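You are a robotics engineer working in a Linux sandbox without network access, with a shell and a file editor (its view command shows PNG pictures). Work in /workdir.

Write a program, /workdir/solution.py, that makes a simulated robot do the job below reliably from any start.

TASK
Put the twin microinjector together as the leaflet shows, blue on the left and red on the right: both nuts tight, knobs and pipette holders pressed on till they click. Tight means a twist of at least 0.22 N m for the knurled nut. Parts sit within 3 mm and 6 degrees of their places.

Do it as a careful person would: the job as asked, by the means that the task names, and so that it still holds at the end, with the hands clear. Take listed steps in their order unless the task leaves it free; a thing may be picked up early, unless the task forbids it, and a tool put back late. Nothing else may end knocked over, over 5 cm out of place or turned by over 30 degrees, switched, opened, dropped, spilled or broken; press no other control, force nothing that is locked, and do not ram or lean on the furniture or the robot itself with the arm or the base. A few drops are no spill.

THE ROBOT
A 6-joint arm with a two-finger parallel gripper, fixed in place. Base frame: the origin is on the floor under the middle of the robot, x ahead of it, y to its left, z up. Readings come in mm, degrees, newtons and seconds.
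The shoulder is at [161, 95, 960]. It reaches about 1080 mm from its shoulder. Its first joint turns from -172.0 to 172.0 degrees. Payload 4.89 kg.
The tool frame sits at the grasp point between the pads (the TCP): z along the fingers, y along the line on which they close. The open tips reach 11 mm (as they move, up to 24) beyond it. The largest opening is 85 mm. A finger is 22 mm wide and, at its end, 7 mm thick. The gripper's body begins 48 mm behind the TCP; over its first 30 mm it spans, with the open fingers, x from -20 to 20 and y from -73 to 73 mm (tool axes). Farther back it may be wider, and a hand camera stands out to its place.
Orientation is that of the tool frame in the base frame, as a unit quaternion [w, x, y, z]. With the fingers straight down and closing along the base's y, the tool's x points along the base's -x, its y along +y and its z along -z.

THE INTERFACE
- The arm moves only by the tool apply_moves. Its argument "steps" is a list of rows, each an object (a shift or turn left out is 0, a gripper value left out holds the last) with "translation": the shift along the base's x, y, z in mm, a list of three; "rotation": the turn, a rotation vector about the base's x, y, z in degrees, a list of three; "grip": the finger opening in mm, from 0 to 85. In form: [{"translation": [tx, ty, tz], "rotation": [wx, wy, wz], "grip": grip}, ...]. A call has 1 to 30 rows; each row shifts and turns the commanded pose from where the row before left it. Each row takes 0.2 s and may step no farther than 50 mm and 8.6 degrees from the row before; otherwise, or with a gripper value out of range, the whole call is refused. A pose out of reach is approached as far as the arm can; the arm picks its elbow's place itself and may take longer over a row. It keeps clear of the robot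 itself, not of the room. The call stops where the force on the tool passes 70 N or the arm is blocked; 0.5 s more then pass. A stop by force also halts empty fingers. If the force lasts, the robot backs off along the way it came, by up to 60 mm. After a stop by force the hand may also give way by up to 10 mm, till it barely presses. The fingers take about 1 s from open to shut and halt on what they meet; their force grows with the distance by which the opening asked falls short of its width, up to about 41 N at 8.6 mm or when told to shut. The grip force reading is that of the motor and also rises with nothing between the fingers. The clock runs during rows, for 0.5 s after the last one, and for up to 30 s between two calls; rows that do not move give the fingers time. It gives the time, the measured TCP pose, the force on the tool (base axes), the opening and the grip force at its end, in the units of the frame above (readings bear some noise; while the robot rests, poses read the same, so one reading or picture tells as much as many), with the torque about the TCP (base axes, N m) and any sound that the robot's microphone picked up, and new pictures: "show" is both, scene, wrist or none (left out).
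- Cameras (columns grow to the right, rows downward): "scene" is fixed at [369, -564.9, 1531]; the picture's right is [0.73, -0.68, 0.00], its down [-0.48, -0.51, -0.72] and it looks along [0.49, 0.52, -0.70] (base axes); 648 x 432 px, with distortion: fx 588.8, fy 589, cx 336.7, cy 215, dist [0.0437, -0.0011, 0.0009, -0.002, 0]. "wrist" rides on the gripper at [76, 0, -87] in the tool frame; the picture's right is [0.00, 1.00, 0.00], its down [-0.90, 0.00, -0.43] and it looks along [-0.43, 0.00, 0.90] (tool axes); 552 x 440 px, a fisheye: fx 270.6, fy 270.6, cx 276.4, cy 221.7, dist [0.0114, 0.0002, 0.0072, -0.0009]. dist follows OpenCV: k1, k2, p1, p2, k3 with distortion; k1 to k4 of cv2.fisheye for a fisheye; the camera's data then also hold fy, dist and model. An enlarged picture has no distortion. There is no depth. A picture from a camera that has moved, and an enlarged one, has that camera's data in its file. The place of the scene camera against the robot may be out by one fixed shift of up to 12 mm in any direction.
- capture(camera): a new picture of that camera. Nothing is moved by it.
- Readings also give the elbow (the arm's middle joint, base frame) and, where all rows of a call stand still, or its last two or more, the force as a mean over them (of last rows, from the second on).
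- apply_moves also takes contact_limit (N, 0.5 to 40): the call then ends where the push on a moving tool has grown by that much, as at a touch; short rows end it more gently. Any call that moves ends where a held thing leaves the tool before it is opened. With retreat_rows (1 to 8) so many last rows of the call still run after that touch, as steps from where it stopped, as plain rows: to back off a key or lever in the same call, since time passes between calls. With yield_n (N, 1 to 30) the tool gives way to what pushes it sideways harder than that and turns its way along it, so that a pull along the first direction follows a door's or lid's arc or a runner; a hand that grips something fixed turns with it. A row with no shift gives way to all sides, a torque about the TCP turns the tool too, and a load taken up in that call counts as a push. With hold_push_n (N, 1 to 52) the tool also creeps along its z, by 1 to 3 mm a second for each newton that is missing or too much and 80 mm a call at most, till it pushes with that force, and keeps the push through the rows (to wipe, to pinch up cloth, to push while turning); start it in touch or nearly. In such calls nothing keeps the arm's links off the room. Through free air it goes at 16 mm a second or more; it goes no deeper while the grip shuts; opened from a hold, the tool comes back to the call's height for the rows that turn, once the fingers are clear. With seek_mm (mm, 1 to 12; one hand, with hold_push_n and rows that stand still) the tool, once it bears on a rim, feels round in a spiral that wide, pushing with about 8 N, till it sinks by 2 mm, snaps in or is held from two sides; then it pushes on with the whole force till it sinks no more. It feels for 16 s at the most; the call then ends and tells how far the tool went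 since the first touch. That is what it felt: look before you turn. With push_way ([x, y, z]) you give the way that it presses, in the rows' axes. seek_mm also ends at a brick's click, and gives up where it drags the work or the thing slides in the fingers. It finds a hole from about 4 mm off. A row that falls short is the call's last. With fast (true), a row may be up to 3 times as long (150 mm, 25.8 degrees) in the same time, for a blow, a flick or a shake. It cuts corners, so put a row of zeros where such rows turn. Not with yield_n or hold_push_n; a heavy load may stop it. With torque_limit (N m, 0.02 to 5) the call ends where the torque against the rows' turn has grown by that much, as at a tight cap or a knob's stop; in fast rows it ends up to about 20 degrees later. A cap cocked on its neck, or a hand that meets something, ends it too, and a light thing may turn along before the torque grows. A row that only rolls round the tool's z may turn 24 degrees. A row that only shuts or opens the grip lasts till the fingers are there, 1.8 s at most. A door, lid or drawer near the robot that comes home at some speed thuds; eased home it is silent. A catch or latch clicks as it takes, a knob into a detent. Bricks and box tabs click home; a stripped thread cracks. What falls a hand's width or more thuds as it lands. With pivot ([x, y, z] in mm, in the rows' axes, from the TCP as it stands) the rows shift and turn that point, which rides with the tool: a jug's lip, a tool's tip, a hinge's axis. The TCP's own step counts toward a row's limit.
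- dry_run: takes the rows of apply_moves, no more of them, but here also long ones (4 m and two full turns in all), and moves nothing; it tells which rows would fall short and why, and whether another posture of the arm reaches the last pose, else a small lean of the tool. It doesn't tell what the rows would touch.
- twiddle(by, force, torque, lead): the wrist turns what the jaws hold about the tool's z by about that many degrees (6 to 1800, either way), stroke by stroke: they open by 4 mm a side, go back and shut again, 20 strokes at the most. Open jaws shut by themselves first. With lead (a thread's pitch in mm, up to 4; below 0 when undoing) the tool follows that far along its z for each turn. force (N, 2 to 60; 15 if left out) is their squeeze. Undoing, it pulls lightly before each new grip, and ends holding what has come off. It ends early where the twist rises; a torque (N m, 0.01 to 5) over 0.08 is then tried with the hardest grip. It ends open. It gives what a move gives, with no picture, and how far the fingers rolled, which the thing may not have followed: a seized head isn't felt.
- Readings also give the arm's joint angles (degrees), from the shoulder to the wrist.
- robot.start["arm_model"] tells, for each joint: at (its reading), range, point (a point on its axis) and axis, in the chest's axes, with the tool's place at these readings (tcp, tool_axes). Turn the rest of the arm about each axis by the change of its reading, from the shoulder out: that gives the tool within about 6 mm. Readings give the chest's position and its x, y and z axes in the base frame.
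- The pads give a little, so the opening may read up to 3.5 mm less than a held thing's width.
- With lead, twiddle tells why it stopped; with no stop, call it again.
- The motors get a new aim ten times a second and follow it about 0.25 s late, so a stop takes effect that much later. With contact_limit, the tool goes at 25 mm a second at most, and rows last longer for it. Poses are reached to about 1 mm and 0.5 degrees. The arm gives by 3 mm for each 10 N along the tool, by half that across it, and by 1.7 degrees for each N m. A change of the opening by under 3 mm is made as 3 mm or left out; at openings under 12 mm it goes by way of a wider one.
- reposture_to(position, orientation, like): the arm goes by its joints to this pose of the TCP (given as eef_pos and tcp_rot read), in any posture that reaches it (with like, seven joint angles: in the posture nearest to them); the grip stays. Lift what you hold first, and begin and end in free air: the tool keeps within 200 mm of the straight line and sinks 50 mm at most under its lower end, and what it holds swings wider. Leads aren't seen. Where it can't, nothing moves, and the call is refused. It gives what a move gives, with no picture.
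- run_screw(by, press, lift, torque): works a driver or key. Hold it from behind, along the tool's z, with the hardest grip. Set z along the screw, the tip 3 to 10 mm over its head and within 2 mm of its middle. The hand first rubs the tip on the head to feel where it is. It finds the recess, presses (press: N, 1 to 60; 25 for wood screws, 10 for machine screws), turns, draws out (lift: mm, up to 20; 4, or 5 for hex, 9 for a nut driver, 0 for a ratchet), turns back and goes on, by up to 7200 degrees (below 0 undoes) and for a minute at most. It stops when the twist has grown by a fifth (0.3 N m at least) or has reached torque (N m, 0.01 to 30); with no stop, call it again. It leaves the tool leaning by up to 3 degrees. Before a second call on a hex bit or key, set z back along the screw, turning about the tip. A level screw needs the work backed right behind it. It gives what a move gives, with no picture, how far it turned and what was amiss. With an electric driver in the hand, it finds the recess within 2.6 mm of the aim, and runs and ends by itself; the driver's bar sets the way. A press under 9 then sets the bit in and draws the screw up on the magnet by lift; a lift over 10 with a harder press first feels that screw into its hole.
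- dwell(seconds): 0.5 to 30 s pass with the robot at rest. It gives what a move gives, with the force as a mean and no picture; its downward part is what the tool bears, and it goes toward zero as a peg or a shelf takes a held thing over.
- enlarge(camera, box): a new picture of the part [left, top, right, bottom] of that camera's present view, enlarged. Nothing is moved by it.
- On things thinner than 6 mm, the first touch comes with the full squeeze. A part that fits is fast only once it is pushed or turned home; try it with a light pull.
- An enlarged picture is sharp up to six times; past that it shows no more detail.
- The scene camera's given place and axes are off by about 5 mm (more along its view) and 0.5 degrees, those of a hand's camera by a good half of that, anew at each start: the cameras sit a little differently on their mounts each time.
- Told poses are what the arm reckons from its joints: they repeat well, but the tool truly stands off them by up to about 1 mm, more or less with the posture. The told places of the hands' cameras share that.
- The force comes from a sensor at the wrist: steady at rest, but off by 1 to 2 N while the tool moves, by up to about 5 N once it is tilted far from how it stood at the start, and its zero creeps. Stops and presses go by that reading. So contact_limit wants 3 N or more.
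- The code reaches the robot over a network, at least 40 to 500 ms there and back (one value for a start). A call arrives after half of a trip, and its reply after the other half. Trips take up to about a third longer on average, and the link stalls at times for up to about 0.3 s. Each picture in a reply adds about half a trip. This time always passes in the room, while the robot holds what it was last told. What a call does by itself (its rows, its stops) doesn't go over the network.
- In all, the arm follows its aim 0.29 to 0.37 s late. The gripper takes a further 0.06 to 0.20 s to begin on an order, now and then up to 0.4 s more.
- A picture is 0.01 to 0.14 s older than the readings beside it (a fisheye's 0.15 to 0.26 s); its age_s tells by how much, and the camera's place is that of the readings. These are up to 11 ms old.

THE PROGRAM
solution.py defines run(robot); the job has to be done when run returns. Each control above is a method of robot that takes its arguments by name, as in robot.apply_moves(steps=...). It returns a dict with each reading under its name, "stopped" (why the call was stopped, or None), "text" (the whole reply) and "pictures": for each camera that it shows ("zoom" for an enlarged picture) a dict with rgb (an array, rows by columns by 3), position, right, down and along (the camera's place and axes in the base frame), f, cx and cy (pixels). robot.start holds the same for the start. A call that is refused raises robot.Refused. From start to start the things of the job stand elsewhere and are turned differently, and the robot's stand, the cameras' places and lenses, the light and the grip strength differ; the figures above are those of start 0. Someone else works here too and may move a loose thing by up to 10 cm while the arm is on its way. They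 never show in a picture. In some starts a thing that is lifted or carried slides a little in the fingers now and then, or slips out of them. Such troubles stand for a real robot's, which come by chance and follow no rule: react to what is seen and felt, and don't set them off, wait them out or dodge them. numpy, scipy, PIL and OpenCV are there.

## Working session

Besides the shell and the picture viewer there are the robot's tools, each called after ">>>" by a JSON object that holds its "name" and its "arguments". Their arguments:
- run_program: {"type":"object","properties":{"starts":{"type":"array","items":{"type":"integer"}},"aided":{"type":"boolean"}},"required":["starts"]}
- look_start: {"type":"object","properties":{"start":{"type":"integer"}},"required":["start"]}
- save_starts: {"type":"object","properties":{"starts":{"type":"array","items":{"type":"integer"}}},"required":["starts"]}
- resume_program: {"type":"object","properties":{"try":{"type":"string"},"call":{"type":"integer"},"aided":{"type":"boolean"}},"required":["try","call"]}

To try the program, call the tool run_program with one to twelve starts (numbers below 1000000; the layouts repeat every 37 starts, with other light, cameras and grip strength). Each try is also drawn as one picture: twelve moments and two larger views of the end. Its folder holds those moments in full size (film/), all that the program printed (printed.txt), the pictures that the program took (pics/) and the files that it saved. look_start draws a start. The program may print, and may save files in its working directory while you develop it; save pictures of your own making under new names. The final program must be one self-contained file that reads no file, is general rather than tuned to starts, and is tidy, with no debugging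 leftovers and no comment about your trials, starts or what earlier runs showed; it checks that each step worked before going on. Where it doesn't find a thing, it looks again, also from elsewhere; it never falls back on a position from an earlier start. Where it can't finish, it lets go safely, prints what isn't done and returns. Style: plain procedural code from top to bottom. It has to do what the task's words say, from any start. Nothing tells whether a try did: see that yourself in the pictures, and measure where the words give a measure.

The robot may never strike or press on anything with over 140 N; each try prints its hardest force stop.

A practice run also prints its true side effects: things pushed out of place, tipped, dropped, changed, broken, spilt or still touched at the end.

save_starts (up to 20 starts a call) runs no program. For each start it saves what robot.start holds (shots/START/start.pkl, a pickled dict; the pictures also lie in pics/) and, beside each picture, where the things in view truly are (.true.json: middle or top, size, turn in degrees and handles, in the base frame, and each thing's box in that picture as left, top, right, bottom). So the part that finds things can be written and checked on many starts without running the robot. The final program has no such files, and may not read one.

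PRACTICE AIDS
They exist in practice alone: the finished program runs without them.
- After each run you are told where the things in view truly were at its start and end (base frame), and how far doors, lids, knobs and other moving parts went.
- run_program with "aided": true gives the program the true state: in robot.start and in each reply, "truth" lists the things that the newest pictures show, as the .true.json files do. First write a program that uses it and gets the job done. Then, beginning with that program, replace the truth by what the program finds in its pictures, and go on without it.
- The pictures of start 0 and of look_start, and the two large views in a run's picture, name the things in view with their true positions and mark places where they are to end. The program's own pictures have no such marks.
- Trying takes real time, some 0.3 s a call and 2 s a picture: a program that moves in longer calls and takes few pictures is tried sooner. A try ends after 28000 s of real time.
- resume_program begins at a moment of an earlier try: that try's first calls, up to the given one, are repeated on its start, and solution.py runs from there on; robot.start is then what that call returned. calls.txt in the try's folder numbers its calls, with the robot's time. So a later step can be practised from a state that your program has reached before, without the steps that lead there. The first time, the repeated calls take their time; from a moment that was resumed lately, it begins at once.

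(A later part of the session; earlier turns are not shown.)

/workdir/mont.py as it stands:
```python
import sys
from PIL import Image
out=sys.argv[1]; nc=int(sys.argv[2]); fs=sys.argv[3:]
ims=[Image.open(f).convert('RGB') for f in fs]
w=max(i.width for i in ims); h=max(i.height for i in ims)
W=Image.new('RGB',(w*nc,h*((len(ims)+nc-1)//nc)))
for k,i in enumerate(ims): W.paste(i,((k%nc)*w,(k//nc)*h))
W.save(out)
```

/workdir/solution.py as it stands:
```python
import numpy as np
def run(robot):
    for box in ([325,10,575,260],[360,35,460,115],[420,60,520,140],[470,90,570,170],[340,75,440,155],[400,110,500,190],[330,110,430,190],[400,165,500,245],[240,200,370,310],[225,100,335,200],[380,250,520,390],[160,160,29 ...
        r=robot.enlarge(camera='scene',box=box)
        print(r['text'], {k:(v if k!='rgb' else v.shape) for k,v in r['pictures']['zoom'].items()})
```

View /workdir/pics/m.png

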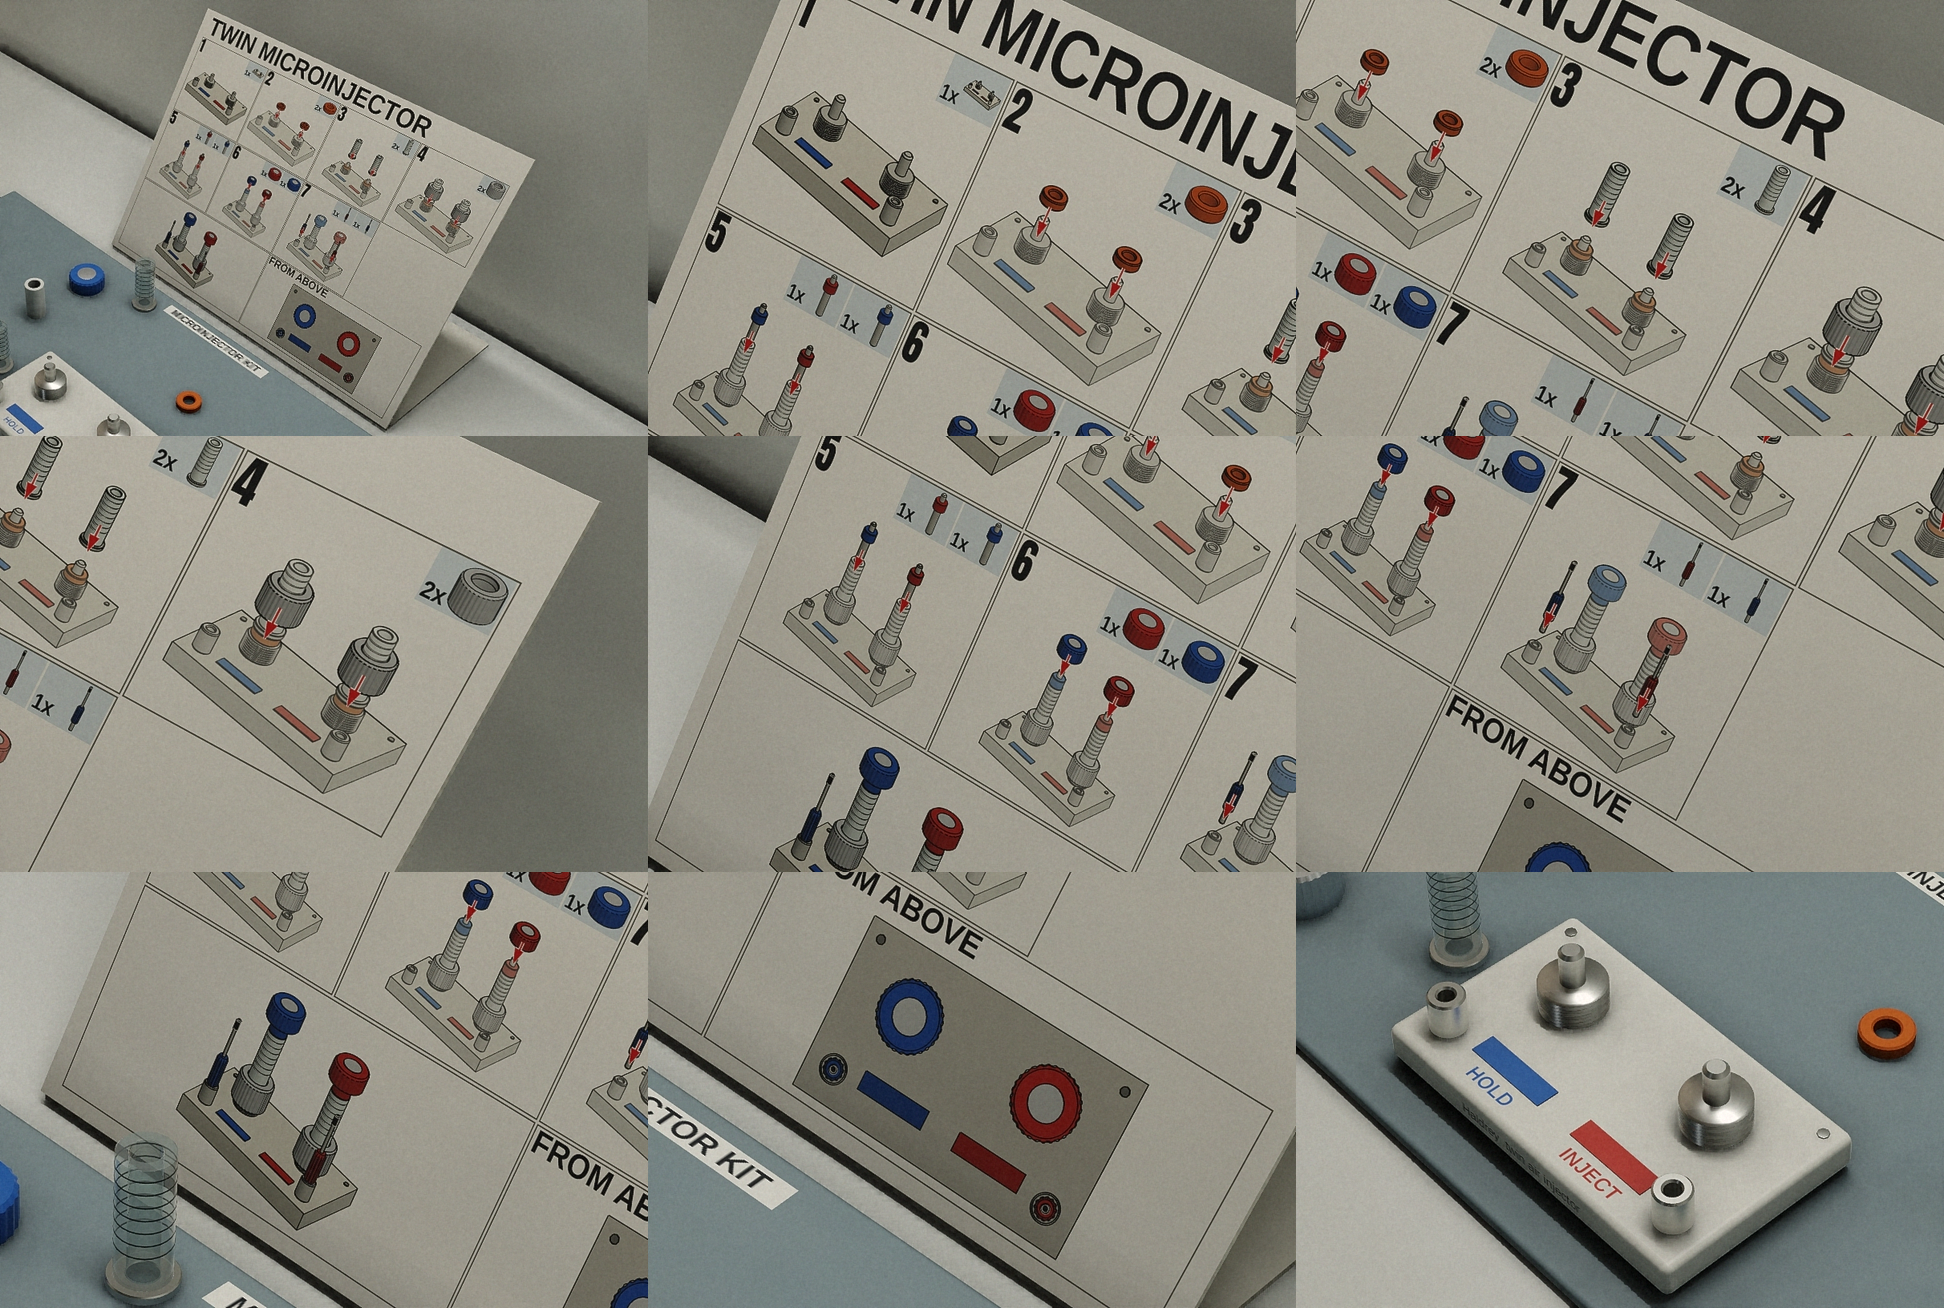

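View /workdir/pics/m2.png

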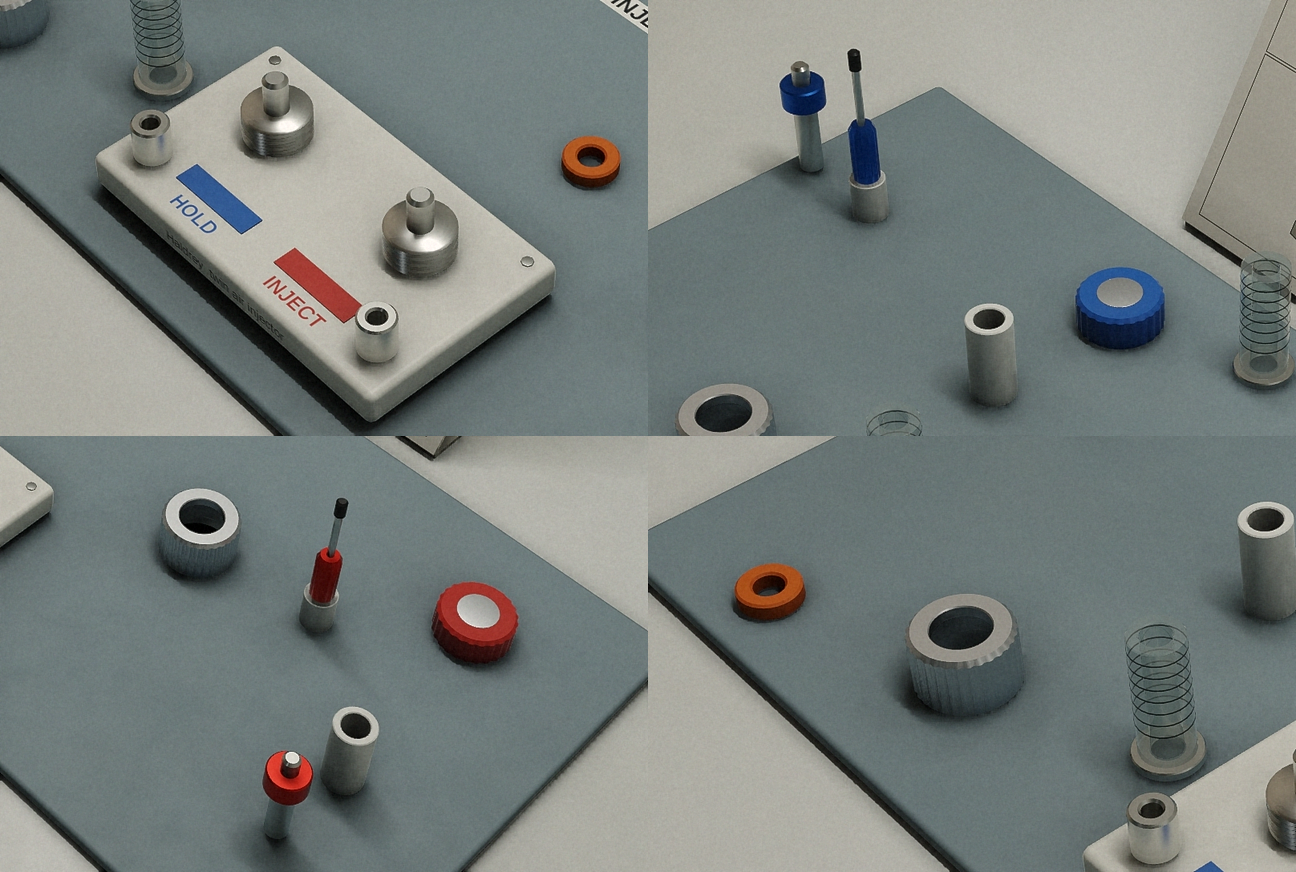

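>>> {"name": "save_starts", "arguments": {"starts": [12,13,14,15,16,17,18,19,20,21,22,23]}}

```text
shots/12: start.pkl, pics/000_scene.true.json, pics/000_wrist.true.json
shots/13: start.pkl, pics/000_scene.true.json, pics/000_wrist.true.json
shots/14: start.pkl, pics/000_scene.true.json, pics/000_wrist.true.json
shots/15: start.pkl, pics/000_scene.true.json, pics/000_wrist.true.json
shots/16: start.pkl, pics/000_scene.true.json, pics/000_wrist.true.json
shots/17: start.pkl, pics/000_scene.true.json, pics/000_wrist.true.json
shots/18: start.pkl, pics/000_scene.true.json, pics/000_wrist.true.json
shots/19: start.pkl, pics/000_scene.true.json, pics/000_wrist.true.json
shots/20: start.pkl, pics/000_scene.true.json, pics/000_wrist.true.json
shots/21: start.pkl, pics/000_scene.true.json, pics/000_wrist.true.json
shots/22: start.pkl, pics/000_scene.true.json, pics/000_wrist.true.json
shots/23: start.pkl, pics/000_scene.true.json, pics/000_wrist.true.json
```

```bash
cd /workdir; python3 - <<'E'
import json,pickle,numpy as np
for s in range(24):
    t=json.load(open(f'/workdir/shots/{s}/pics/000_scene.true.json'))['things']
    st=pickle.load(open(f'shots/{s}/start.pkl','rb'))
    ph=[x for x in t if 'pipette' in x['name']]
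    print(s,len(t),'eef',st['eef_pos'],'cam',st['pictures']['scene']['position'],'j0',st['arm_model']['point'][0],st['chest position'],[(x['centre'][:2],x['yaw']) for x in ph])
    for x in t:
        r=np.hypot(x['centre'][0]-60,x['centre'][1])
        if x['tilt'] or r>925 or x['foot_top_z'][0] not in(743,747) or 'base' in x['name'] or 'board' in x['name']: print('       ',x['name'],x['centre'],x['yaw'],'tilt',x['tilt'],x['foot_top_z'],'r',round(r))
E
python3 mont.py pics/m.png 3 shots/{12..23}/pics/000_scene.png
```

```text
0 12 eef [427.1, -196.2, 992.6] cam [ 369.  -564.9 1531. ] j0 [60.0, 0.0, 0.0] [-0.1, -0.0, 960.0] [([935.0, 285.0], -90.0), ([905.0, -270.0], -90.0)]
        blue piston [936.0, 335.0, 774.0] -32.0 tilt 0 [743.0, 805.0] r 938
        injector barrel [997.0, 67.0, 774.0] 151.0 tilt 0 [743.0, 805.0] r 939
        red knob [959.0, -331.0, 752.0] -43.0 tilt 0 [743.0, 761.0] r 958
1 12 eef [570.4, 187.0, 1074.4] cam [ 458.1  646.  1402.9] j0 [60.0, 0.0, 0.0] [0.0, 0.1, 960.0] [([885.0, 235.0], -90.0), ([855.0, -320.0], -90.0)]
        seal ring [662.0, -156.0, 744.0] 158.0 tilt 24 [733.0, 755.0] r 622
        blue piston [960.0, 246.0, 774.0] -127.0 tilt 0 [743.0, 805.0] r 933
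        red piston [954.0, -376.0, 774.0] -59.0 tilt 0 [743.0, 805.0] r 970
        knurled nut [785.0, 310.0, 754.0] 32.0 tilt 17 [733.0, 776.0] r 788
        red knob [900.0, -410.0, 752.0] -179.0 tilt 0 [743.0, 761.0] r 935
2 12 eef [529.1, 345.6, 1043.8] cam [ 320.2 -485.9 1653.4] j0 [60.0, 0.0, 0.0] [-0.1, -0.2, 960.0] [([785.0, 235.0], -90.0), ([755.0, -320.0], -90.0)]
        red knob [733.0, -465.0, 751.0] 160.0 tilt 21 [733.0, 769.0] r 818
3 12 eef [424.5, 395.4, 991.1] cam [ 494.   663.9 1530.6] j0 [60.0, 0.0, 0.0] [-0.1, -0.1, 959.9] [([835.0, 285.0], -90.0), ([805.0, -270.0], -90.0)]
        seal ring [783.0, 354.0, 745.0] 42.0 tilt 32 [732.0, 759.0] r 805
        red knob [859.0, -422.0, 749.0] 67.0 tilt 16 [733.0, 765.0] r 904
4 13 eef [548.5, -141.6, 1088.6] cam [ 288.2  481.8 1522.8] j0 [60.0, 0.0, 0.0] [0.0, -0.0, 959.9] [([885.0, 285.0], -90.0), ([855.0, -270.0], -90.0)]
        knurled nut [712.0, 356.0, 755.0] 118.0 tilt 20 [732.0, 777.0] r 743
        injector base [750.0, -30.0, 771.0] -90.0 tilt 0 [743.0, 800.0] r 691
5 12 eef [336.1, -373.8, 1045.4] cam [ 387.7  500.3 1570.6] j0 [60.0, 0.0, 0.0] [0.0, -0.1, 960.0] [([835.0, 235.0], -90.0), ([805.0, -320.0], -90.0)]
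6 14 eef [614.6, -108.9, 1029.5] cam [ 490.9  509.2 1476.7] j0 [60.0, 0.0, 0.0] [-0.2, -0.2, 960.1] [([885.0, 235.0], -90.0), ([855.0, -320.0], -90.0)]
        red knob [907.0, -422.0, 752.0] 48.0 tilt 0 [743.0, 761.0] r 946
        injector base [750.0, -80.0, 771.0] -90.0 tilt 0 [743.0, 800.0] r 695
        injector kit board [825.0, -80.0, 761.0] -90.0 tilt 0 [735.0, 787.0] r 769
7 13 eef [303.3, 310.3, 1002.8] cam [ 281.6 -438.8 1671.4] j0 [60.0, 0.0, 0.0] [-0.1, -0.1, 960.2] [([885.0, 285.0], -90.0), ([855.0, -270.0], -90.0)]
        blue piston [963.0, 272.0, 774.0] -136.0 tilt 0 [743.0, 805.0] r 943
        knurled nut [760.0, 359.0, 754.0] -114.0 tilt 18 [733.0, 776.0] r 787
        red knob [815.0, -420.0, 749.0] -24.0 tilt 16 [733.0, 766.0] r 864
        label feeder [80.0, 456.0, 772.0] 0.0 tilt 0 [735.0, 810.0] r 456
8 13 eef [432.6, 192.5, 1015.4] cam [ 491.1  743.8 1418.6] j0 [60.0, 0.0, 0.0] [0.1, 0.1, 960.0] [([885.0, 335.0], -90.0), ([855.0, -220.0], -90.0)]
        injector base [750.0, 20.0, 771.0] -90.0 tilt 0 [743.0, 800.0] r 690
9 12 eef [123.6, -632.7, 1043.1] cam [ 871.1  100.1 1574.3] j0 [60.0, 0.0, 0.0] [0.1, 0.1, 960.0] [([933.0, -318.0], -135.0), ([520.0, -689.0], -135.0)]
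        seal ring [657.0, -287.0, 746.0] -17.0 tilt 36 [732.0, 760.0] r 662
        injector barrel [977.0, -304.0, 774.0] -150.0 tilt 0 [743.0, 805.0] r 966
        seal ring [400.0, -788.0, 739.0] -92.0 tilt 0 [735.0, 743.0] r 858
        blue knob [895.0, -464.0, 752.0] 146.0 tilt 0 [743.0, 761.0] r 955
        blue pipette holder [933.0, -318.0, 793.0] -135.0 tilt 0 [747.0, 839.0] r 929
10 14 eef [517.9, -152.5, 1038.4] cam [ 300.7  767.1 1832.2] j0 [60.0, 0.0, 0.0] [-0.0, 0.1, 959.9] [([835.0, 285.0], -90.0), ([805.0, -270.0], -90.0)]
        seal ring [713.0, 358.0, 744.0] -180.0 tilt 23 [735.0, 753.0] r 745
        injector base [700.0, -30.0, 771.0] -90.0 tilt 0 [743.0, 800.0] r 641
        injector kit board [775.0, -30.0, 761.0] -90.0 tilt 0 [735.0, 787.0] r 716
11 12 eef [490.5, 285.7, 1093.9] cam [ 315.3 -445.6 1683.8] j0 [60.0, 0.0, 0.0] [0.1, 0.0, 959.9] [([885.0, 335.0], -90.0), ([855.0, -220.0], -90.0)]
        seal ring [974.0, 373.0, 747.0] 33.0 tilt 0 [743.0, 751.0] r 987
        seal ring [668.0, -217.0, 746.0] 176.0 tilt 36 [735.0, 758.0] r 646
        injector barrel [771.0, -409.0, 748.0] -1.0 tilt 93 [728.0, 767.0] r 820
12 14 eef [558.5, 42.7, 1025.7] cam [ 536.9  626.3 1354.5] j0 [60.0, 0.0, 0.0] [-0.3, -0.1, 959.9] [([835.0, 235.0], -90.0), ([805.0, -320.0], -90.0)]
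        injector base [700.0, -80.0, 771.0] -90.0 tilt 0 [743.0, 800.0] r 645
        injector kit board [775.0, -80.0, 761.0] -90.0 tilt 0 [735.0, 787.0] r 719
13 14 eef [560.9, 0.7, 1091.6] cam [ 216.8  407.4 1481.1] j0 [60.0, 0.0, 0.0] [-0.2, -0.0, 960.2] [([835.0, 285.0], -90.0), ([805.0, -270.0], -90.0)]
        red knob [785.0, -413.0, 751.0] -145.0 tilt 23 [732.0, 771.0] r 834
        injector base [700.0, -30.0, 771.0] -90.0 tilt 0 [743.0, 800.0] r 641
        injector kit board [775.0, -30.0, 761.0] -90.0 tilt 0 [735.0, 787.0] r 716
14 12 eef [497.3, -115.9, 1090.8] cam [ -34.5 -401.4 1566.2] j0 [60.0, 0.0, 0.0] [-0.0, -0.1, 959.9] [([933.0, -318.0], -135.0), ([520.0, -689.0], -135.0)]
        seal ring [488.0, -452.0, 745.0] 152.0 tilt 28 [733.0, 756.0] r 622
        injector barrel [946.0, -421.0, 774.0] 43.0 tilt 0 [743.0, 805.0] r 981
        knurled nut [900.0, -181.0, 754.0] -172.0 tilt 18 [732.0, 776.0] r 859
        blue pipette holder [933.0, -318.0, 793.0] -135.0 tilt 0 [747.0, 839.0] r 929
15 14 eef [560.2, 16.6, 1074.2] cam [ 545.1 -558.9 1619.1] j0 [60.0, 0.0, 0.0] [-0.0, -0.0, 959.9] [([885.0, 235.0], -90.0), ([855.0, -320.0], -90.0)]
        seal ring [964.0, -208.0, 747.0] -89.0 tilt 0 [743.0, 751.0] r 928
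        injector base [750.0, -80.0, 771.0] -90.0 tilt 0 [743.0, 800.0] r 695
        injector kit board [825.0, -80.0, 761.0] -90.0 tilt 0 [735.0, 787.0] r 769
16 14 eef [620.7, 7.0, 999.5] cam [ 533.7  649.8 1437.4] j0 [60.0, 0.0, 0.0] [0.1, -0.0, 960.1] [([935.0, 235.0], -90.0), ([905.0, -320.0], -90.0)]
        injector barrel [1008.0, 13.0, 774.0] 72.0 tilt 0 [743.0, 805.0] r 948
        knurled nut [817.0, 314.0, 753.0] 4.0 tilt 15 [735.0, 772.0] r 820
        red knob [907.0, -470.0, 749.0] 138.0 tilt 17 [732.0, 766.0] r 969
        injector base [800.0, -80.0, 771.0] -90.0 tilt 0 [743.0, 800.0] r 744
        injector kit board [875.0, -80.0, 761.0] -90.0 tilt 0 [735.0, 787.0] r 819
17 12 eef [448.8, -77.9, 1039.5] cam [ 467.7  574.6 1521.9] j0 [60.0, 0.0, 0.0] [0.0, -0.3, 960.1] [([935.0, 285.0], -90.0), ([905.0, -270.0], -90.0)]
        seal ring [1019.0, -251.0, 747.0] -101.0 tilt 0 [743.0, 751.0] r 991
        injector barrel [986.0, 1.0, 774.0] -62.0 tilt 0 [743.0, 805.0] r 926
        red piston [686.0, -294.0, 745.0] 103.0 tilt 83 [725.0, 764.0] r 692
18 14 eef [614.1, 38.4, 1047.3] cam [ 411.   627.6 1529.5] j0 [60.0, 0.0, 0.0] [-0.1, 0.1, 960.0] [([835.0, 385.0], -90.0), ([805.0, -170.0], -90.0)]
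        injector base [700.0, 70.0, 771.0] -90.0 tilt 0 [743.0, 800.0] r 644
        injector kit board [775.0, 70.0, 761.0] -90.0 tilt 0 [735.0, 787.0] r 718
19 13 eef [449.6, -80.0, 1013.9] cam [ 347.   397.3 1533.6] j0 [60.0, 0.0, 0.0] [-0.0, 0.1, 960.0] [([885.0, 235.0], -90.0), ([855.0, -320.0], -90.0)]
        injector base [750.0, -80.0, 771.0] -90.0 tilt 0 [743.0, 800.0] r 695
20 12 eef [405.8, -289.1, 1071.2] cam [ 371.6  268.  1641.2] j0 [60.0, 0.0, 0.0] [0.1, 0.0, 959.9] [([885.0, 235.0], -90.0), ([855.0, -320.0], -90.0)]
        seal ring [659.0, -65.0, 743.0] 162.0 tilt 20 [734.0, 753.0] r 603
        seal ring [866.0, -474.0, 739.0] -76.0 tilt 0 [735.0, 743.0] r 935
21 14 eef [537.3, 156.1, 990.6] cam [ 329.5 -469.5 1592.4] j0 [60.0, 0.0, 0.0] [0.2, 0.1, 960.0] [([885.0, 235.0], -90.0), ([855.0, -320.0], -90.0)]
        injector barrel [959.0, 223.0, 774.0] 36.0 tilt 0 [743.0, 805.0] r 926
        injector base [750.0, -80.0, 771.0] -90.0 tilt 0 [743.0, 800.0] r 695
        injector kit board [825.0, -80.0, 761.0] -90.0 tilt 0 [735.0, 787.0] r 769
22 12 eef [493.6, -388.9, 995.3] cam [ 430.8  491.2 1579.5] j0 [60.0, 0.0, 0.0] [-0.1, -0.1, 960.2] [([935.0, 335.0], -90.0), ([905.0, -220.0], -90.0)]
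        blue pipette holder [935.0, 335.0, 793.0] -90.0 tilt 0 [747.0, 839.0] r 937
23 14 eef [486.7, -95.6, 1046.8] cam [  69.2  765.9 1821.5] j0 [60.0, 0.0, 0.0] [0.0, 0.2, 960.1] [([735.0, 385.0], -90.0), ([705.0, -170.0], -90.0)]
        seal ring [772.0, -316.0, 744.0] -52.0 tilt 26 [733.0, 756.0] r 779
        injector base [600.0, 70.0, 771.0] -90.0 tilt 0 [743.0, 800.0] r 545
        injector kit board [675.0, 70.0, 761.0] -90.0 tilt 0 [735.0, 787.0] r 619
```

View /workdir/pics/m.png

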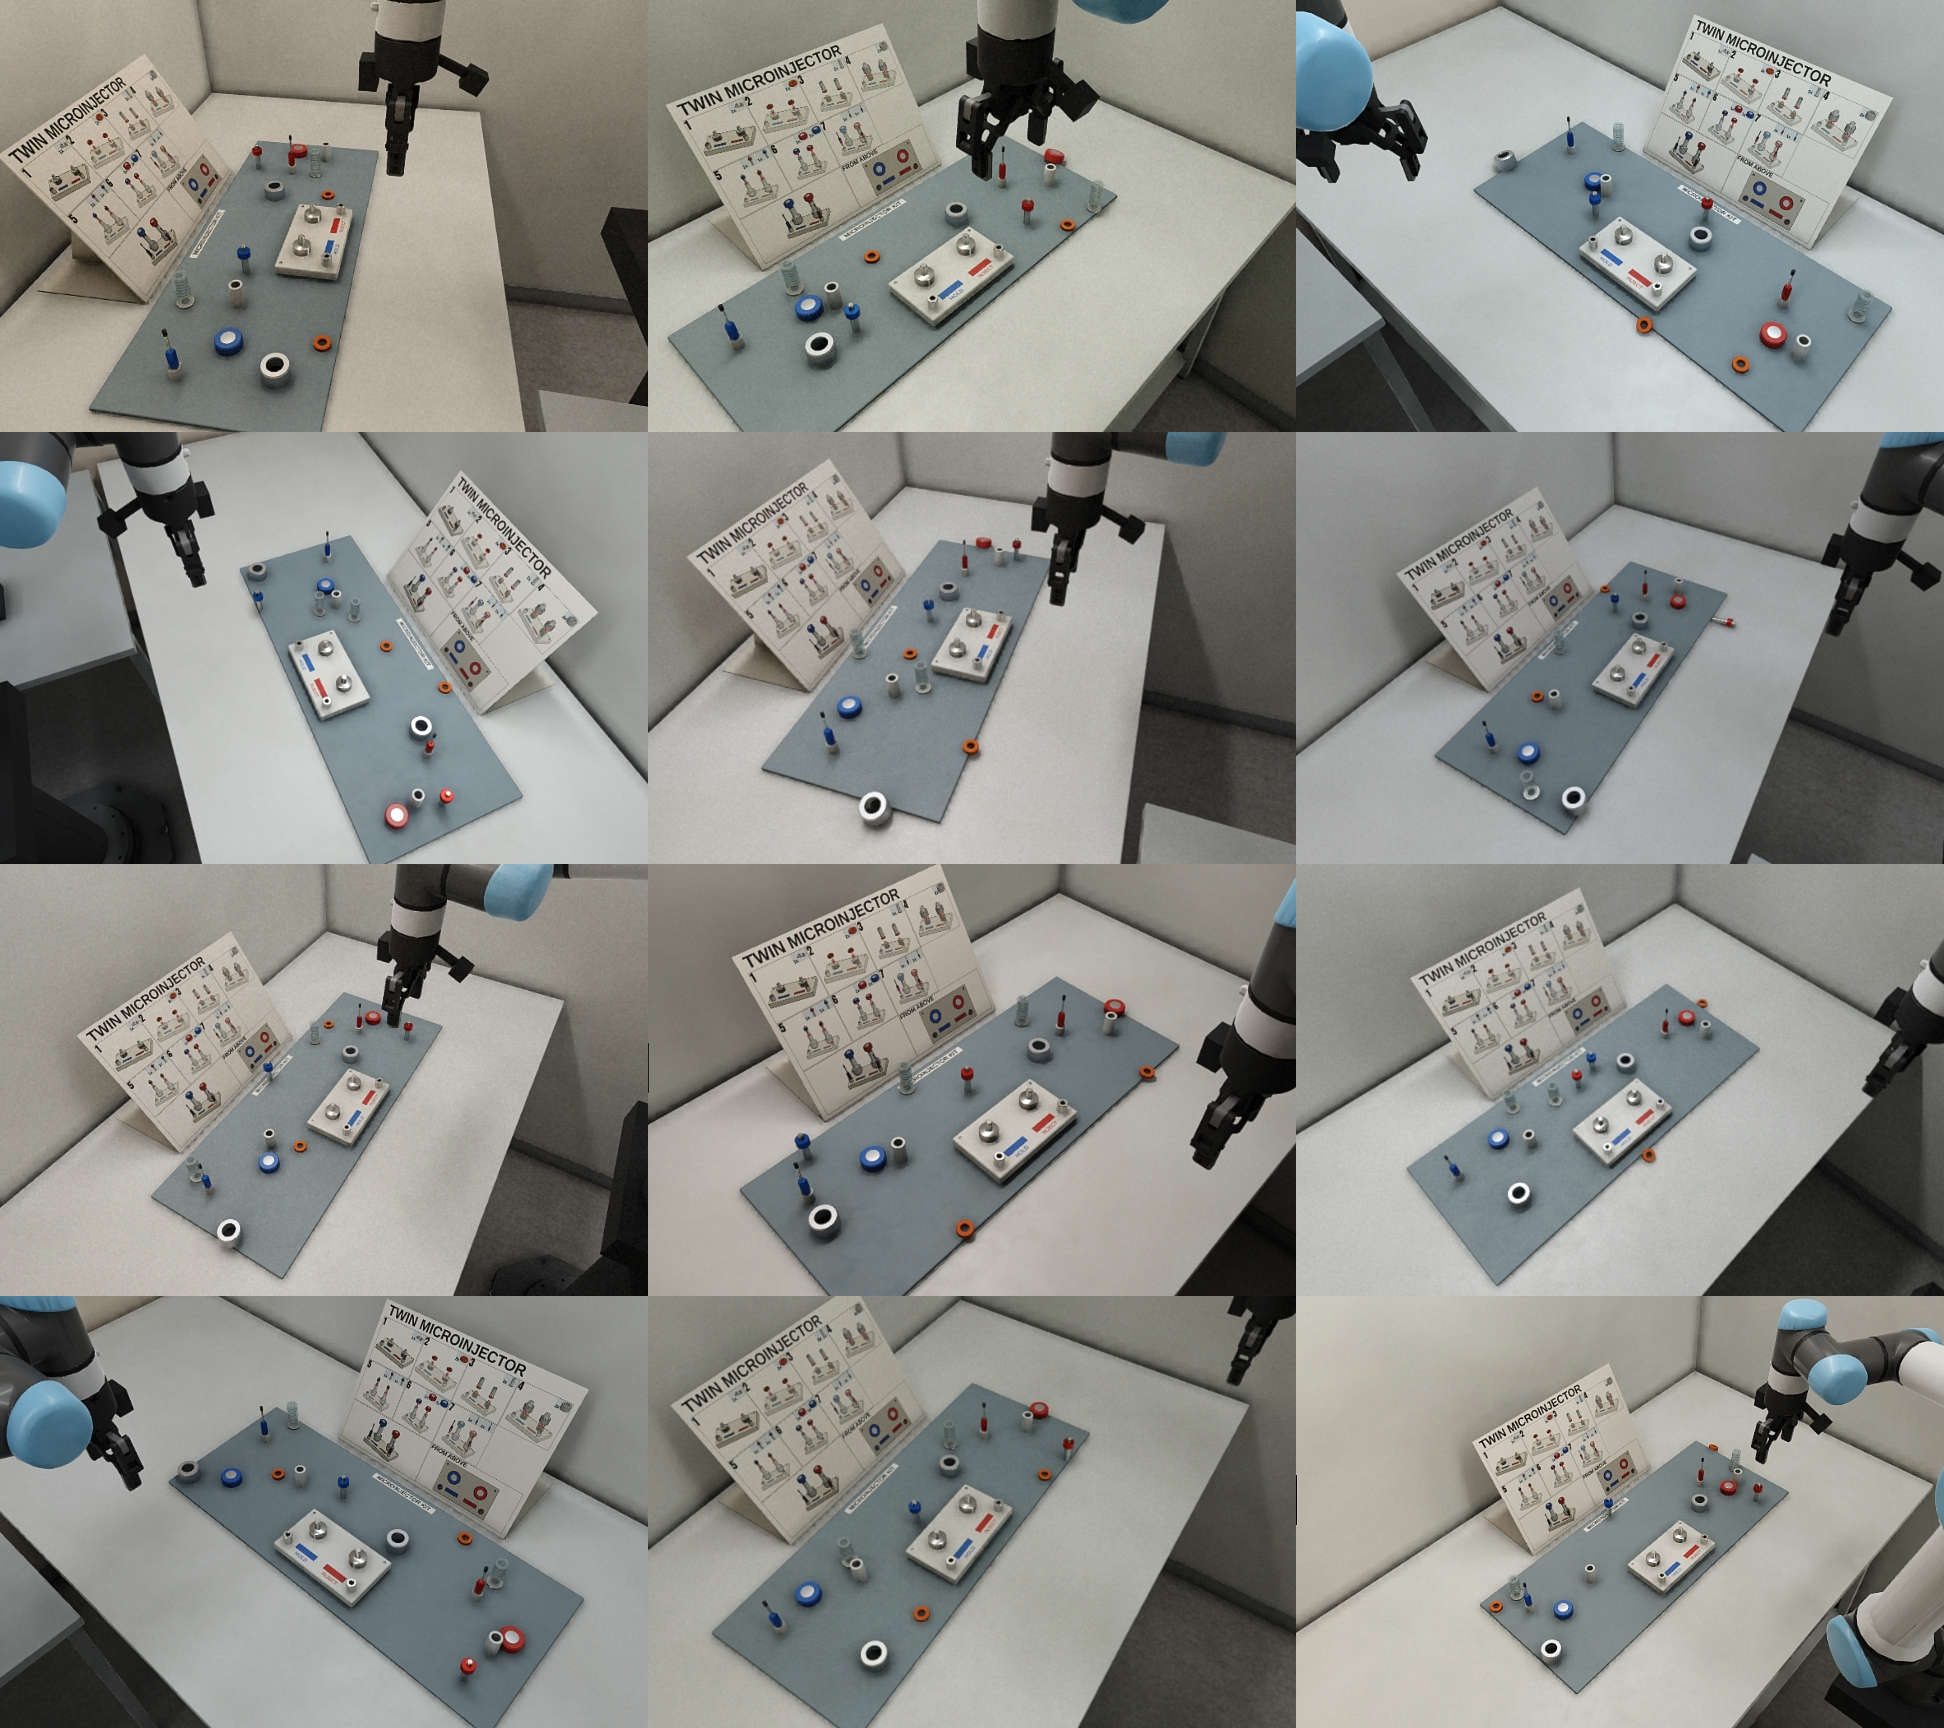

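```bash
cd /workdir; cat > devlib.py <<'E'
import numpy as np, cv2, pickle
from scipy.spatial.transform import Rotation as Rot
S={}
def quat(q): return Rot.from_quat([q[1],q[2],q[3],q[0]]).as_matrix()
def orient(yaw,lean=0):
    return Rot.from_euler('z',yaw,degrees=True).as_matrix()@Rot.from_euler('y',-lean,degrees=True).as_matrix()@np.diag([-1.,1,-1])
def note(r):
    if 'eef_pos' in r:
        S['p']=np.array(r['eef_pos'],float);S['R']=quat(r['tcp_rot']);S['r']=r
    return r
def rows_to(p0,R0,p,R,step=45,turn=8):
    d=np.array(p,float)-p0;w=Rot.from_matrix(R@R0.T).as_rotvec(degrees=True)
    n=int(max(1,np.ceil(np.linalg.norm(d)/step),np.ceil(np.linalg.norm(w)/turn)))
    return [{'translation':(d/n).tolist(),'rotation':(w/n).tolist()} for _ in range(n)]
def go(p,R=None,grip=None,step=45,**k):
    R=S['R'] if R is None else R
    rows=rows_to(S['p'],S['R'],p,R,step)
    if grip is not None: rows[0]['grip']=grip
    while rows:
        r=note(S['robot'].apply_moves(steps=rows[:30],**k));rows=rows[30:]
        if r['stopped']: break
    return r
def grip(g,**k): return note(S['robot'].apply_moves(steps=[{'grip':g}],**k))
def project(c,P):
    d=np.asarray(P,float)-c['position']
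    x,y,z=d@c['right'],d@c['down'],d@c['along']
    if c.get('model')=='fisheye':
        r=np.hypot(x,y)+1e-9;t=np.arctan2(r,z);k=c['dist']
        s=t*(1+k[0]*t**2+k[1]*t**4+k[2]*t**6+k[3]*t**8)/r
        return np.stack([c['f']*x*s+c['cx'],c['fy']*y*s+c['cy']],-1)
    x=x/z;y=y/z
    if 'dist' in c:
        k=c['dist'];r2=x*x+y*y;s=1+k[0]*r2+k[1]*r2**2+k[4]*r2**3
        x,y=x*s+2*k[2]*x*y+k[3]*(r2+2*x*x),y*s+k[2]*(r2+2*y*y)+2*k[3]*x*y
    return np.stack([c['f']*x+c['cx'],c.get('fy',c['f'])*y+c['cy']],-1)
def keep(tag,c):
    S.setdefault('shots',[]).append((tag,c,S['p'].copy(),S['R'].copy()))
    print(len(S['shots'])-1,tag,S['p'],'f',c['f'],c['rgb'].shape)
    return c
def shot(tag): return keep(tag,S['robot'].capture(camera='wrist')['pictures']['wrist'])
def zoom(tag,c,P,w=100,cam='wrist'):
    u,v=project(c,P);h=w*0.8
    return keep(tag,S['robot'].enlarge(camera=cam,box=[int(u-w/2),int(v-h/2),int(u+w/2),int(v+h/2)])['pictures']['zoom'])
def dump(): pickle.dump(S.get('shots',[]),open('shots.pkl','wb'))
def say(tag,r): print(tag,'|',r['text'].replace('\n','; '))
E
cat > ex1.py <<'E'
def run(robot):
    S['robot']=robot;note(robot.start)
    T={}
    for t in robot.start['truth']: T.setdefault(t['name'],[]).append(np.array(t['centre']))
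    print(T)
    B=T['injector base'][0]
    r=go([B[0]+30,B[1],1080],orient(0));say('a',r)
    shot('high')
    r=go([B[0]+100,B[1],1050],orient(0,-25));say('a',r)
    shot('high-25')
    for yaw in (0,90,-90):
        r=go([B[0]+10,B[1],900],orient(yaw));say('b',r)
        c=shot('base%d'%yaw)
        zoom('basez',c,B,260)
    r=go([B[0]+15,B[1]+45,850],orient(0));say('b',r)
    c=shot('near');zoom('spig',c,B+[15,45,10],130)
    for g in (60,40,20,0):
        say('g',grip(g));shot('g%d'%g)
    c=robot.capture(camera='scene')['pictures']['scene'];keep('scene',c)
    zoom('hand',c,S['p']+[0,0,70],200,'scene')
    grip(85)
    dump()
E
cat devlib.py ex1.py > solution.py
```

```text
(no output)
```

>>> {"name": "run_program", "arguments": {"starts": [12], "aided": true}}

```text
start 12: the program ran to its end; ended at 38 s after 27 calls; force stops 0; side effects: none; picture: runs/005_start12/film.png
truly, at the start (base frame, mm): seal ring middle [644.0, 150.0, 747.0], turned 18.0 degrees; injector barrel middle [880.0, 102.0, 774.0], turned 44.0 degrees; blue piston middle [805.0, 17.0, 774.0], turned -103.0 degrees; seal ring middle [707.0, -239.0, 747.0], turned 147.0 degrees; injector barrel middle [751.0, -321.0, 774.0], turned 12.0 degrees; red piston middle [886.0, -326.0, 774.0], turned 6.0 degrees; knurled nut middle [698.0, 214.0, 756.0], turned -52.0 degrees; blue knob middle [781.0, 173.0, 752.0], turned -154.0 degrees; blue pipette holder middle [835.0, 235.0, 793.0], turned -90.0 degrees; knurled nut middle [819.0, -223.0, 756.0], turned -161.0 degrees; red knob middle [810.0, -407.0, 752.0], turned 158.0 degrees; red pipette holder middle [805.0, -320.0, 793.0], turned -90.0 degrees; injector base middle [700.0, -80.0, 771.0], turned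 -90.0 degrees; injector kit board middle [775.0, -80.0, 761.0], turned -90.0 degrees
truly, at the end (base frame, mm): seal ring middle [644.0, 150.0, 747.0], turned 18.0 degrees; injector barrel middle [880.0, 102.0, 774.0], turned 44.0 degrees; blue piston middle [805.0, 17.0, 774.0], turned -103.0 degrees; seal ring middle [707.0, -239.0, 747.0], turned 147.0 degrees; injector barrel middle [751.0, -321.0, 774.0], turned 12.0 degrees; red piston middle [886.0, -326.0, 774.0], turned 6.0 degrees; knurled nut middle [698.0, 214.0, 756.0], turned -52.0 degrees; blue knob middle [781.0, 173.0, 752.0], turned -154.0 degrees; blue pipette holder middle [835.0, 235.0, 793.0], turned -90.0 degrees; knurled nut middle [819.0, -223.0, 756.0], turned -161.0 degrees; red knob middle [810.0, -407.0, 752.0], turned 158.0 degrees; red pipette holder middle [805.0, -320.0, 793.0], turned -90.0 degrees; injector base middle [700.0, -80.0, 771.0], turned -90.0 degrees; injector kit board middle [775.0, -80.0, 761.0], turned -90.0 degrees; microinjector leaflet middle [1042.0, -100.0, 868.0], turned -90.0 degrees
es: [-14.7, 31.8, 0.0, 94.1, 125.9, 90.3, -14.6]; elbow: [277.7, -49.9, 1320.9]; joints allow a turn about the tool's z of: [190.0, -160.0]; chest position: [-0.3, -0.1, 959.9]; chest axes: [[1.0, 0.0, 0.0], [0.0, 1.0, 0.0], [0.0, 0.0, 1.0]]
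8 near [714.5 -34.3 849.6] f 270.6 (440, 552, 3)
9 spig [714.5 -34.3 849.6] f 1112.5 (552, 552, 3)
g | time_s: 26.5; eef_pos: [714.5, -34.4, 849.7]; tcp_rot: [0.0, -0.001, 1.0, -0.003]; wrist_force: [0.1, -0.1, 0.1]; mean force: [0.39, -0.24, 0.32]; torque: [0.02, 0.0, 0.01]; finger_gap: 60.4; grip_force: 0.1; joint angles: [-14.7, 31.8, 0.0, 94.1, 125.9, 90.3, -14.8]; elbow: [277.7, -49.9, 1320.9]; joints allow a turn about the tool's z of: [190.0, -160.0]; chest position: [-0.3, -0.1, 959.9]; chest axes: [[1.0, 0.0, 0.0], [0.0, 1.0, 0.0], [0.0, 0.0, 1.0]]
10 g60 [714.5 -34.4 849.7] f 270.6 (440, 552, 3)
g | time_s: 28.8; eef_pos: [714.5, -34.4, 849.7]; tcp_rot: [0.0, -0.001, 1.0, -0.003]; wrist_force: [-0.1, -0.3, 0.0]; mean force: [0.35, -0.24, 0.27]; torque: [0.05, -0.02, 0.01]; finger_gap: 40.4; grip_force: 0.1; joint angles: [-14.7, 31.8, 0.0, 94.1, 125.9, 90.3, -14.8]; elbow: [277.7, -49.9, 1320.9]; joints allow a turn about the tool's z of: [190.0, -160.0]; chest position: [-0.3, -0.1, 959.9]; chest axes: [[1.0, 0.0, 0.0], [0.0, 1.0, 0.0], [0.0, 0.0, 1.0]]
11 g40 [714.5 -34.4 849.7] f 270.6 (440, 552, 3)
g | time_s: 31.2; eef_pos: [714.5, -34.4, 849.7]; tcp_rot: [0.0, -0.001, 1.0, -0.003]; wrist_force: [0.1, -0.4, 0.4]; mean force: [0.37, -0.22, 0.3]; torque: [0.07, 0.02, 0.01]; finger_gap: 20.4; grip_force: 0.0; joint angles: [-14.7, 31.8, 0.0, 94.1, 125.9, 90.3, -14.8]; elbow: [277.7, -49.9, 1320.9]; joints allow a turn about the tool's z of: [190.0, -160.0]; chest position: [-0.3, -0.1, 959.9]; chest axes: [[1.0, 0.0, 0.0], [0.0, 1.0, 0.0], [0.0, 0.0, 1.0]]
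12 g20 [714.5 -34.4 849.7] f 270.6 (440, 552, 3)
g | time_s: 33.6; eef_pos: [714.5, -34.4, 849.7]; tcp_rot: [0.0, -0.001, 1.0, -0.003]; wrist_force: [0.3, -0.4, 0.3]; mean force: [0.4, -0.17, 0.28]; torque: [0.08, 0.03, 0.0]; finger_gap: 0.0; grip_force: 36.1; joint angles: [-14.7, 31.8, 0.0, 94.1, 125.9, 90.3, -14.8]; elbow: [277.7, -49.9, 1320.9]; joints allow a turn about the tool's z of: [190.0, -160.0]; chest position: [-0.3, -0.1, 959.9]; chest axes: [[1.0, 0.0, 0.0], [0.0, 1.0, 0.0], [0.0, 0.0, 1.0]]
13 g0 [714.5 -34.4 849.7] f 270.6 (440, 552, 3)
14 scene [714.5 -34.4 849.7] f 500.1 (432, 648, 3)
15 hand [714.5 -34.4 849.7] f 1366.4 (436, 648, 3)
```

```bash
cd /workdir; ls runs/005_start12; cut -c1-130 runs/005_start12/printed.txt | head -20; cat > ms.py <<'E'
import sys,pickle,numpy as np
from PIL import Image
sh=pickle.load(open(sys.argv[1]+'/shots.pkl','rb'));nc=int(sys.argv[2])
ims=[Image.fromarray(sh[int(i)][1]['rgb']) for i in sys.argv[3:]]
w=max(i.width for i in ims); h=max(i.height for i in ims)
W=Image.new('RGB',(w*nc,h*((len(ims)+nc-1)//nc)))
for k,i in enumerate(ims): W.paste(i,((k%nc)*w,(k//nc)*h))
W.save('/workdir/pics/m.png')
E
python3 ms.py runs/005_start12 3 0 1 2 3 8 9 12 13 15
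```

```text
calls.txt
film
film.png
pics
printed.txt
shots.pkl
solution.py
{'seal ring': [array([644., 150., 747.]), array([ 707., -239.,  747.])], 'injector barrel': [array([880., 102., 774.]), array([ 75
a | time_s: 1.9; eef_pos: [730.4, -79.6, 1079.9]; tcp_rot: [-0.002, 0.0, 1.0, 0.0]; wrist_force: [0.0, 0.1, -0.1]; torque: [0.0, 0
0 high [ 730.4  -79.6 1079.9] f 270.6 (440, 552, 3)
a | time_s: 4.7; eef_pos: [796.6, -80.3, 1052.0]; tcp_rot: [-0.201, 0.0, 0.98, -0.002]; wrist_force: [0.3, -0.9, 1.1]; torque: [0.
1 high-25 [ 796.6  -80.3 1052. ] f 270.6 (440, 552, 3)
b | time_s: 7.5; eef_pos: [708.4, -79.9, 900.0]; tcp_rot: [-0.003, 0.002, 1.0, 0.002]; wrist_force: [0.2, 0.4, -0.2]; torque: [-0.
2 base0 [708.4 -79.9 900. ] f 270.6 (440, 552, 3)
3 basez [708.4 -79.9 900. ] f 478.9 (552, 552, 3)
b | time_s: 12.4; eef_pos: [710.4, -79.9, 899.6]; tcp_rot: [-0.001, 0.708, -0.706, -0.001]; wrist_force: [0.4, 0.2, -0.1]; torque:
4 base90 [710.4 -79.9 899.6] f 270.6 (440, 552, 3)
5 basez [710.4 -79.9 899.6] f 483.4 (552, 552, 3)
b | time_s: 16.7; eef_pos: [711.2, -78.6, 899.5]; tcp_rot: [0.002, 0.98, -0.201, 0.001]; wrist_force: [-0.1, 0.3, -0.1]; torque: [
6 base-90 [711.2 -78.6 899.5] f 270.6 (440, 552, 3)
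7 basez [711.2 -78.6 899.5] f 492.6 (552, 552, 3)
b | time_s: 23.2; eef_pos: [714.5, -34.3, 849.6]; tcp_rot: [0.0, 0.0, 1.0, -0.003]; wrist_force: [0.5, -0.5, 0.4]; torque: [0.08, 
8 near [714.5 -34.3 849.6] f 270.6 (440, 552, 3)
9 spig [714.5 -34.3 849.6] f 1112.5 (552, 552, 3)
g | time_s: 26.5; eef_pos: [714.5, -34.4, 849.7]; tcp_rot: [0.0, -0.001, 1.0, -0.003]; wrist_force: [0.1, -0.1, 0.1]; mean force: 
10 g60 [714.5 -34.4 849.7] f 270.6 (440, 552, 3)
g | time_s: 28.8; eef_pos: [714.5, -34.4, 849.7]; tcp_rot: [0.0, -0.001, 1.0, -0.003]; wrist_force: [-0.1, -0.3, 0.0]; mean force:
```

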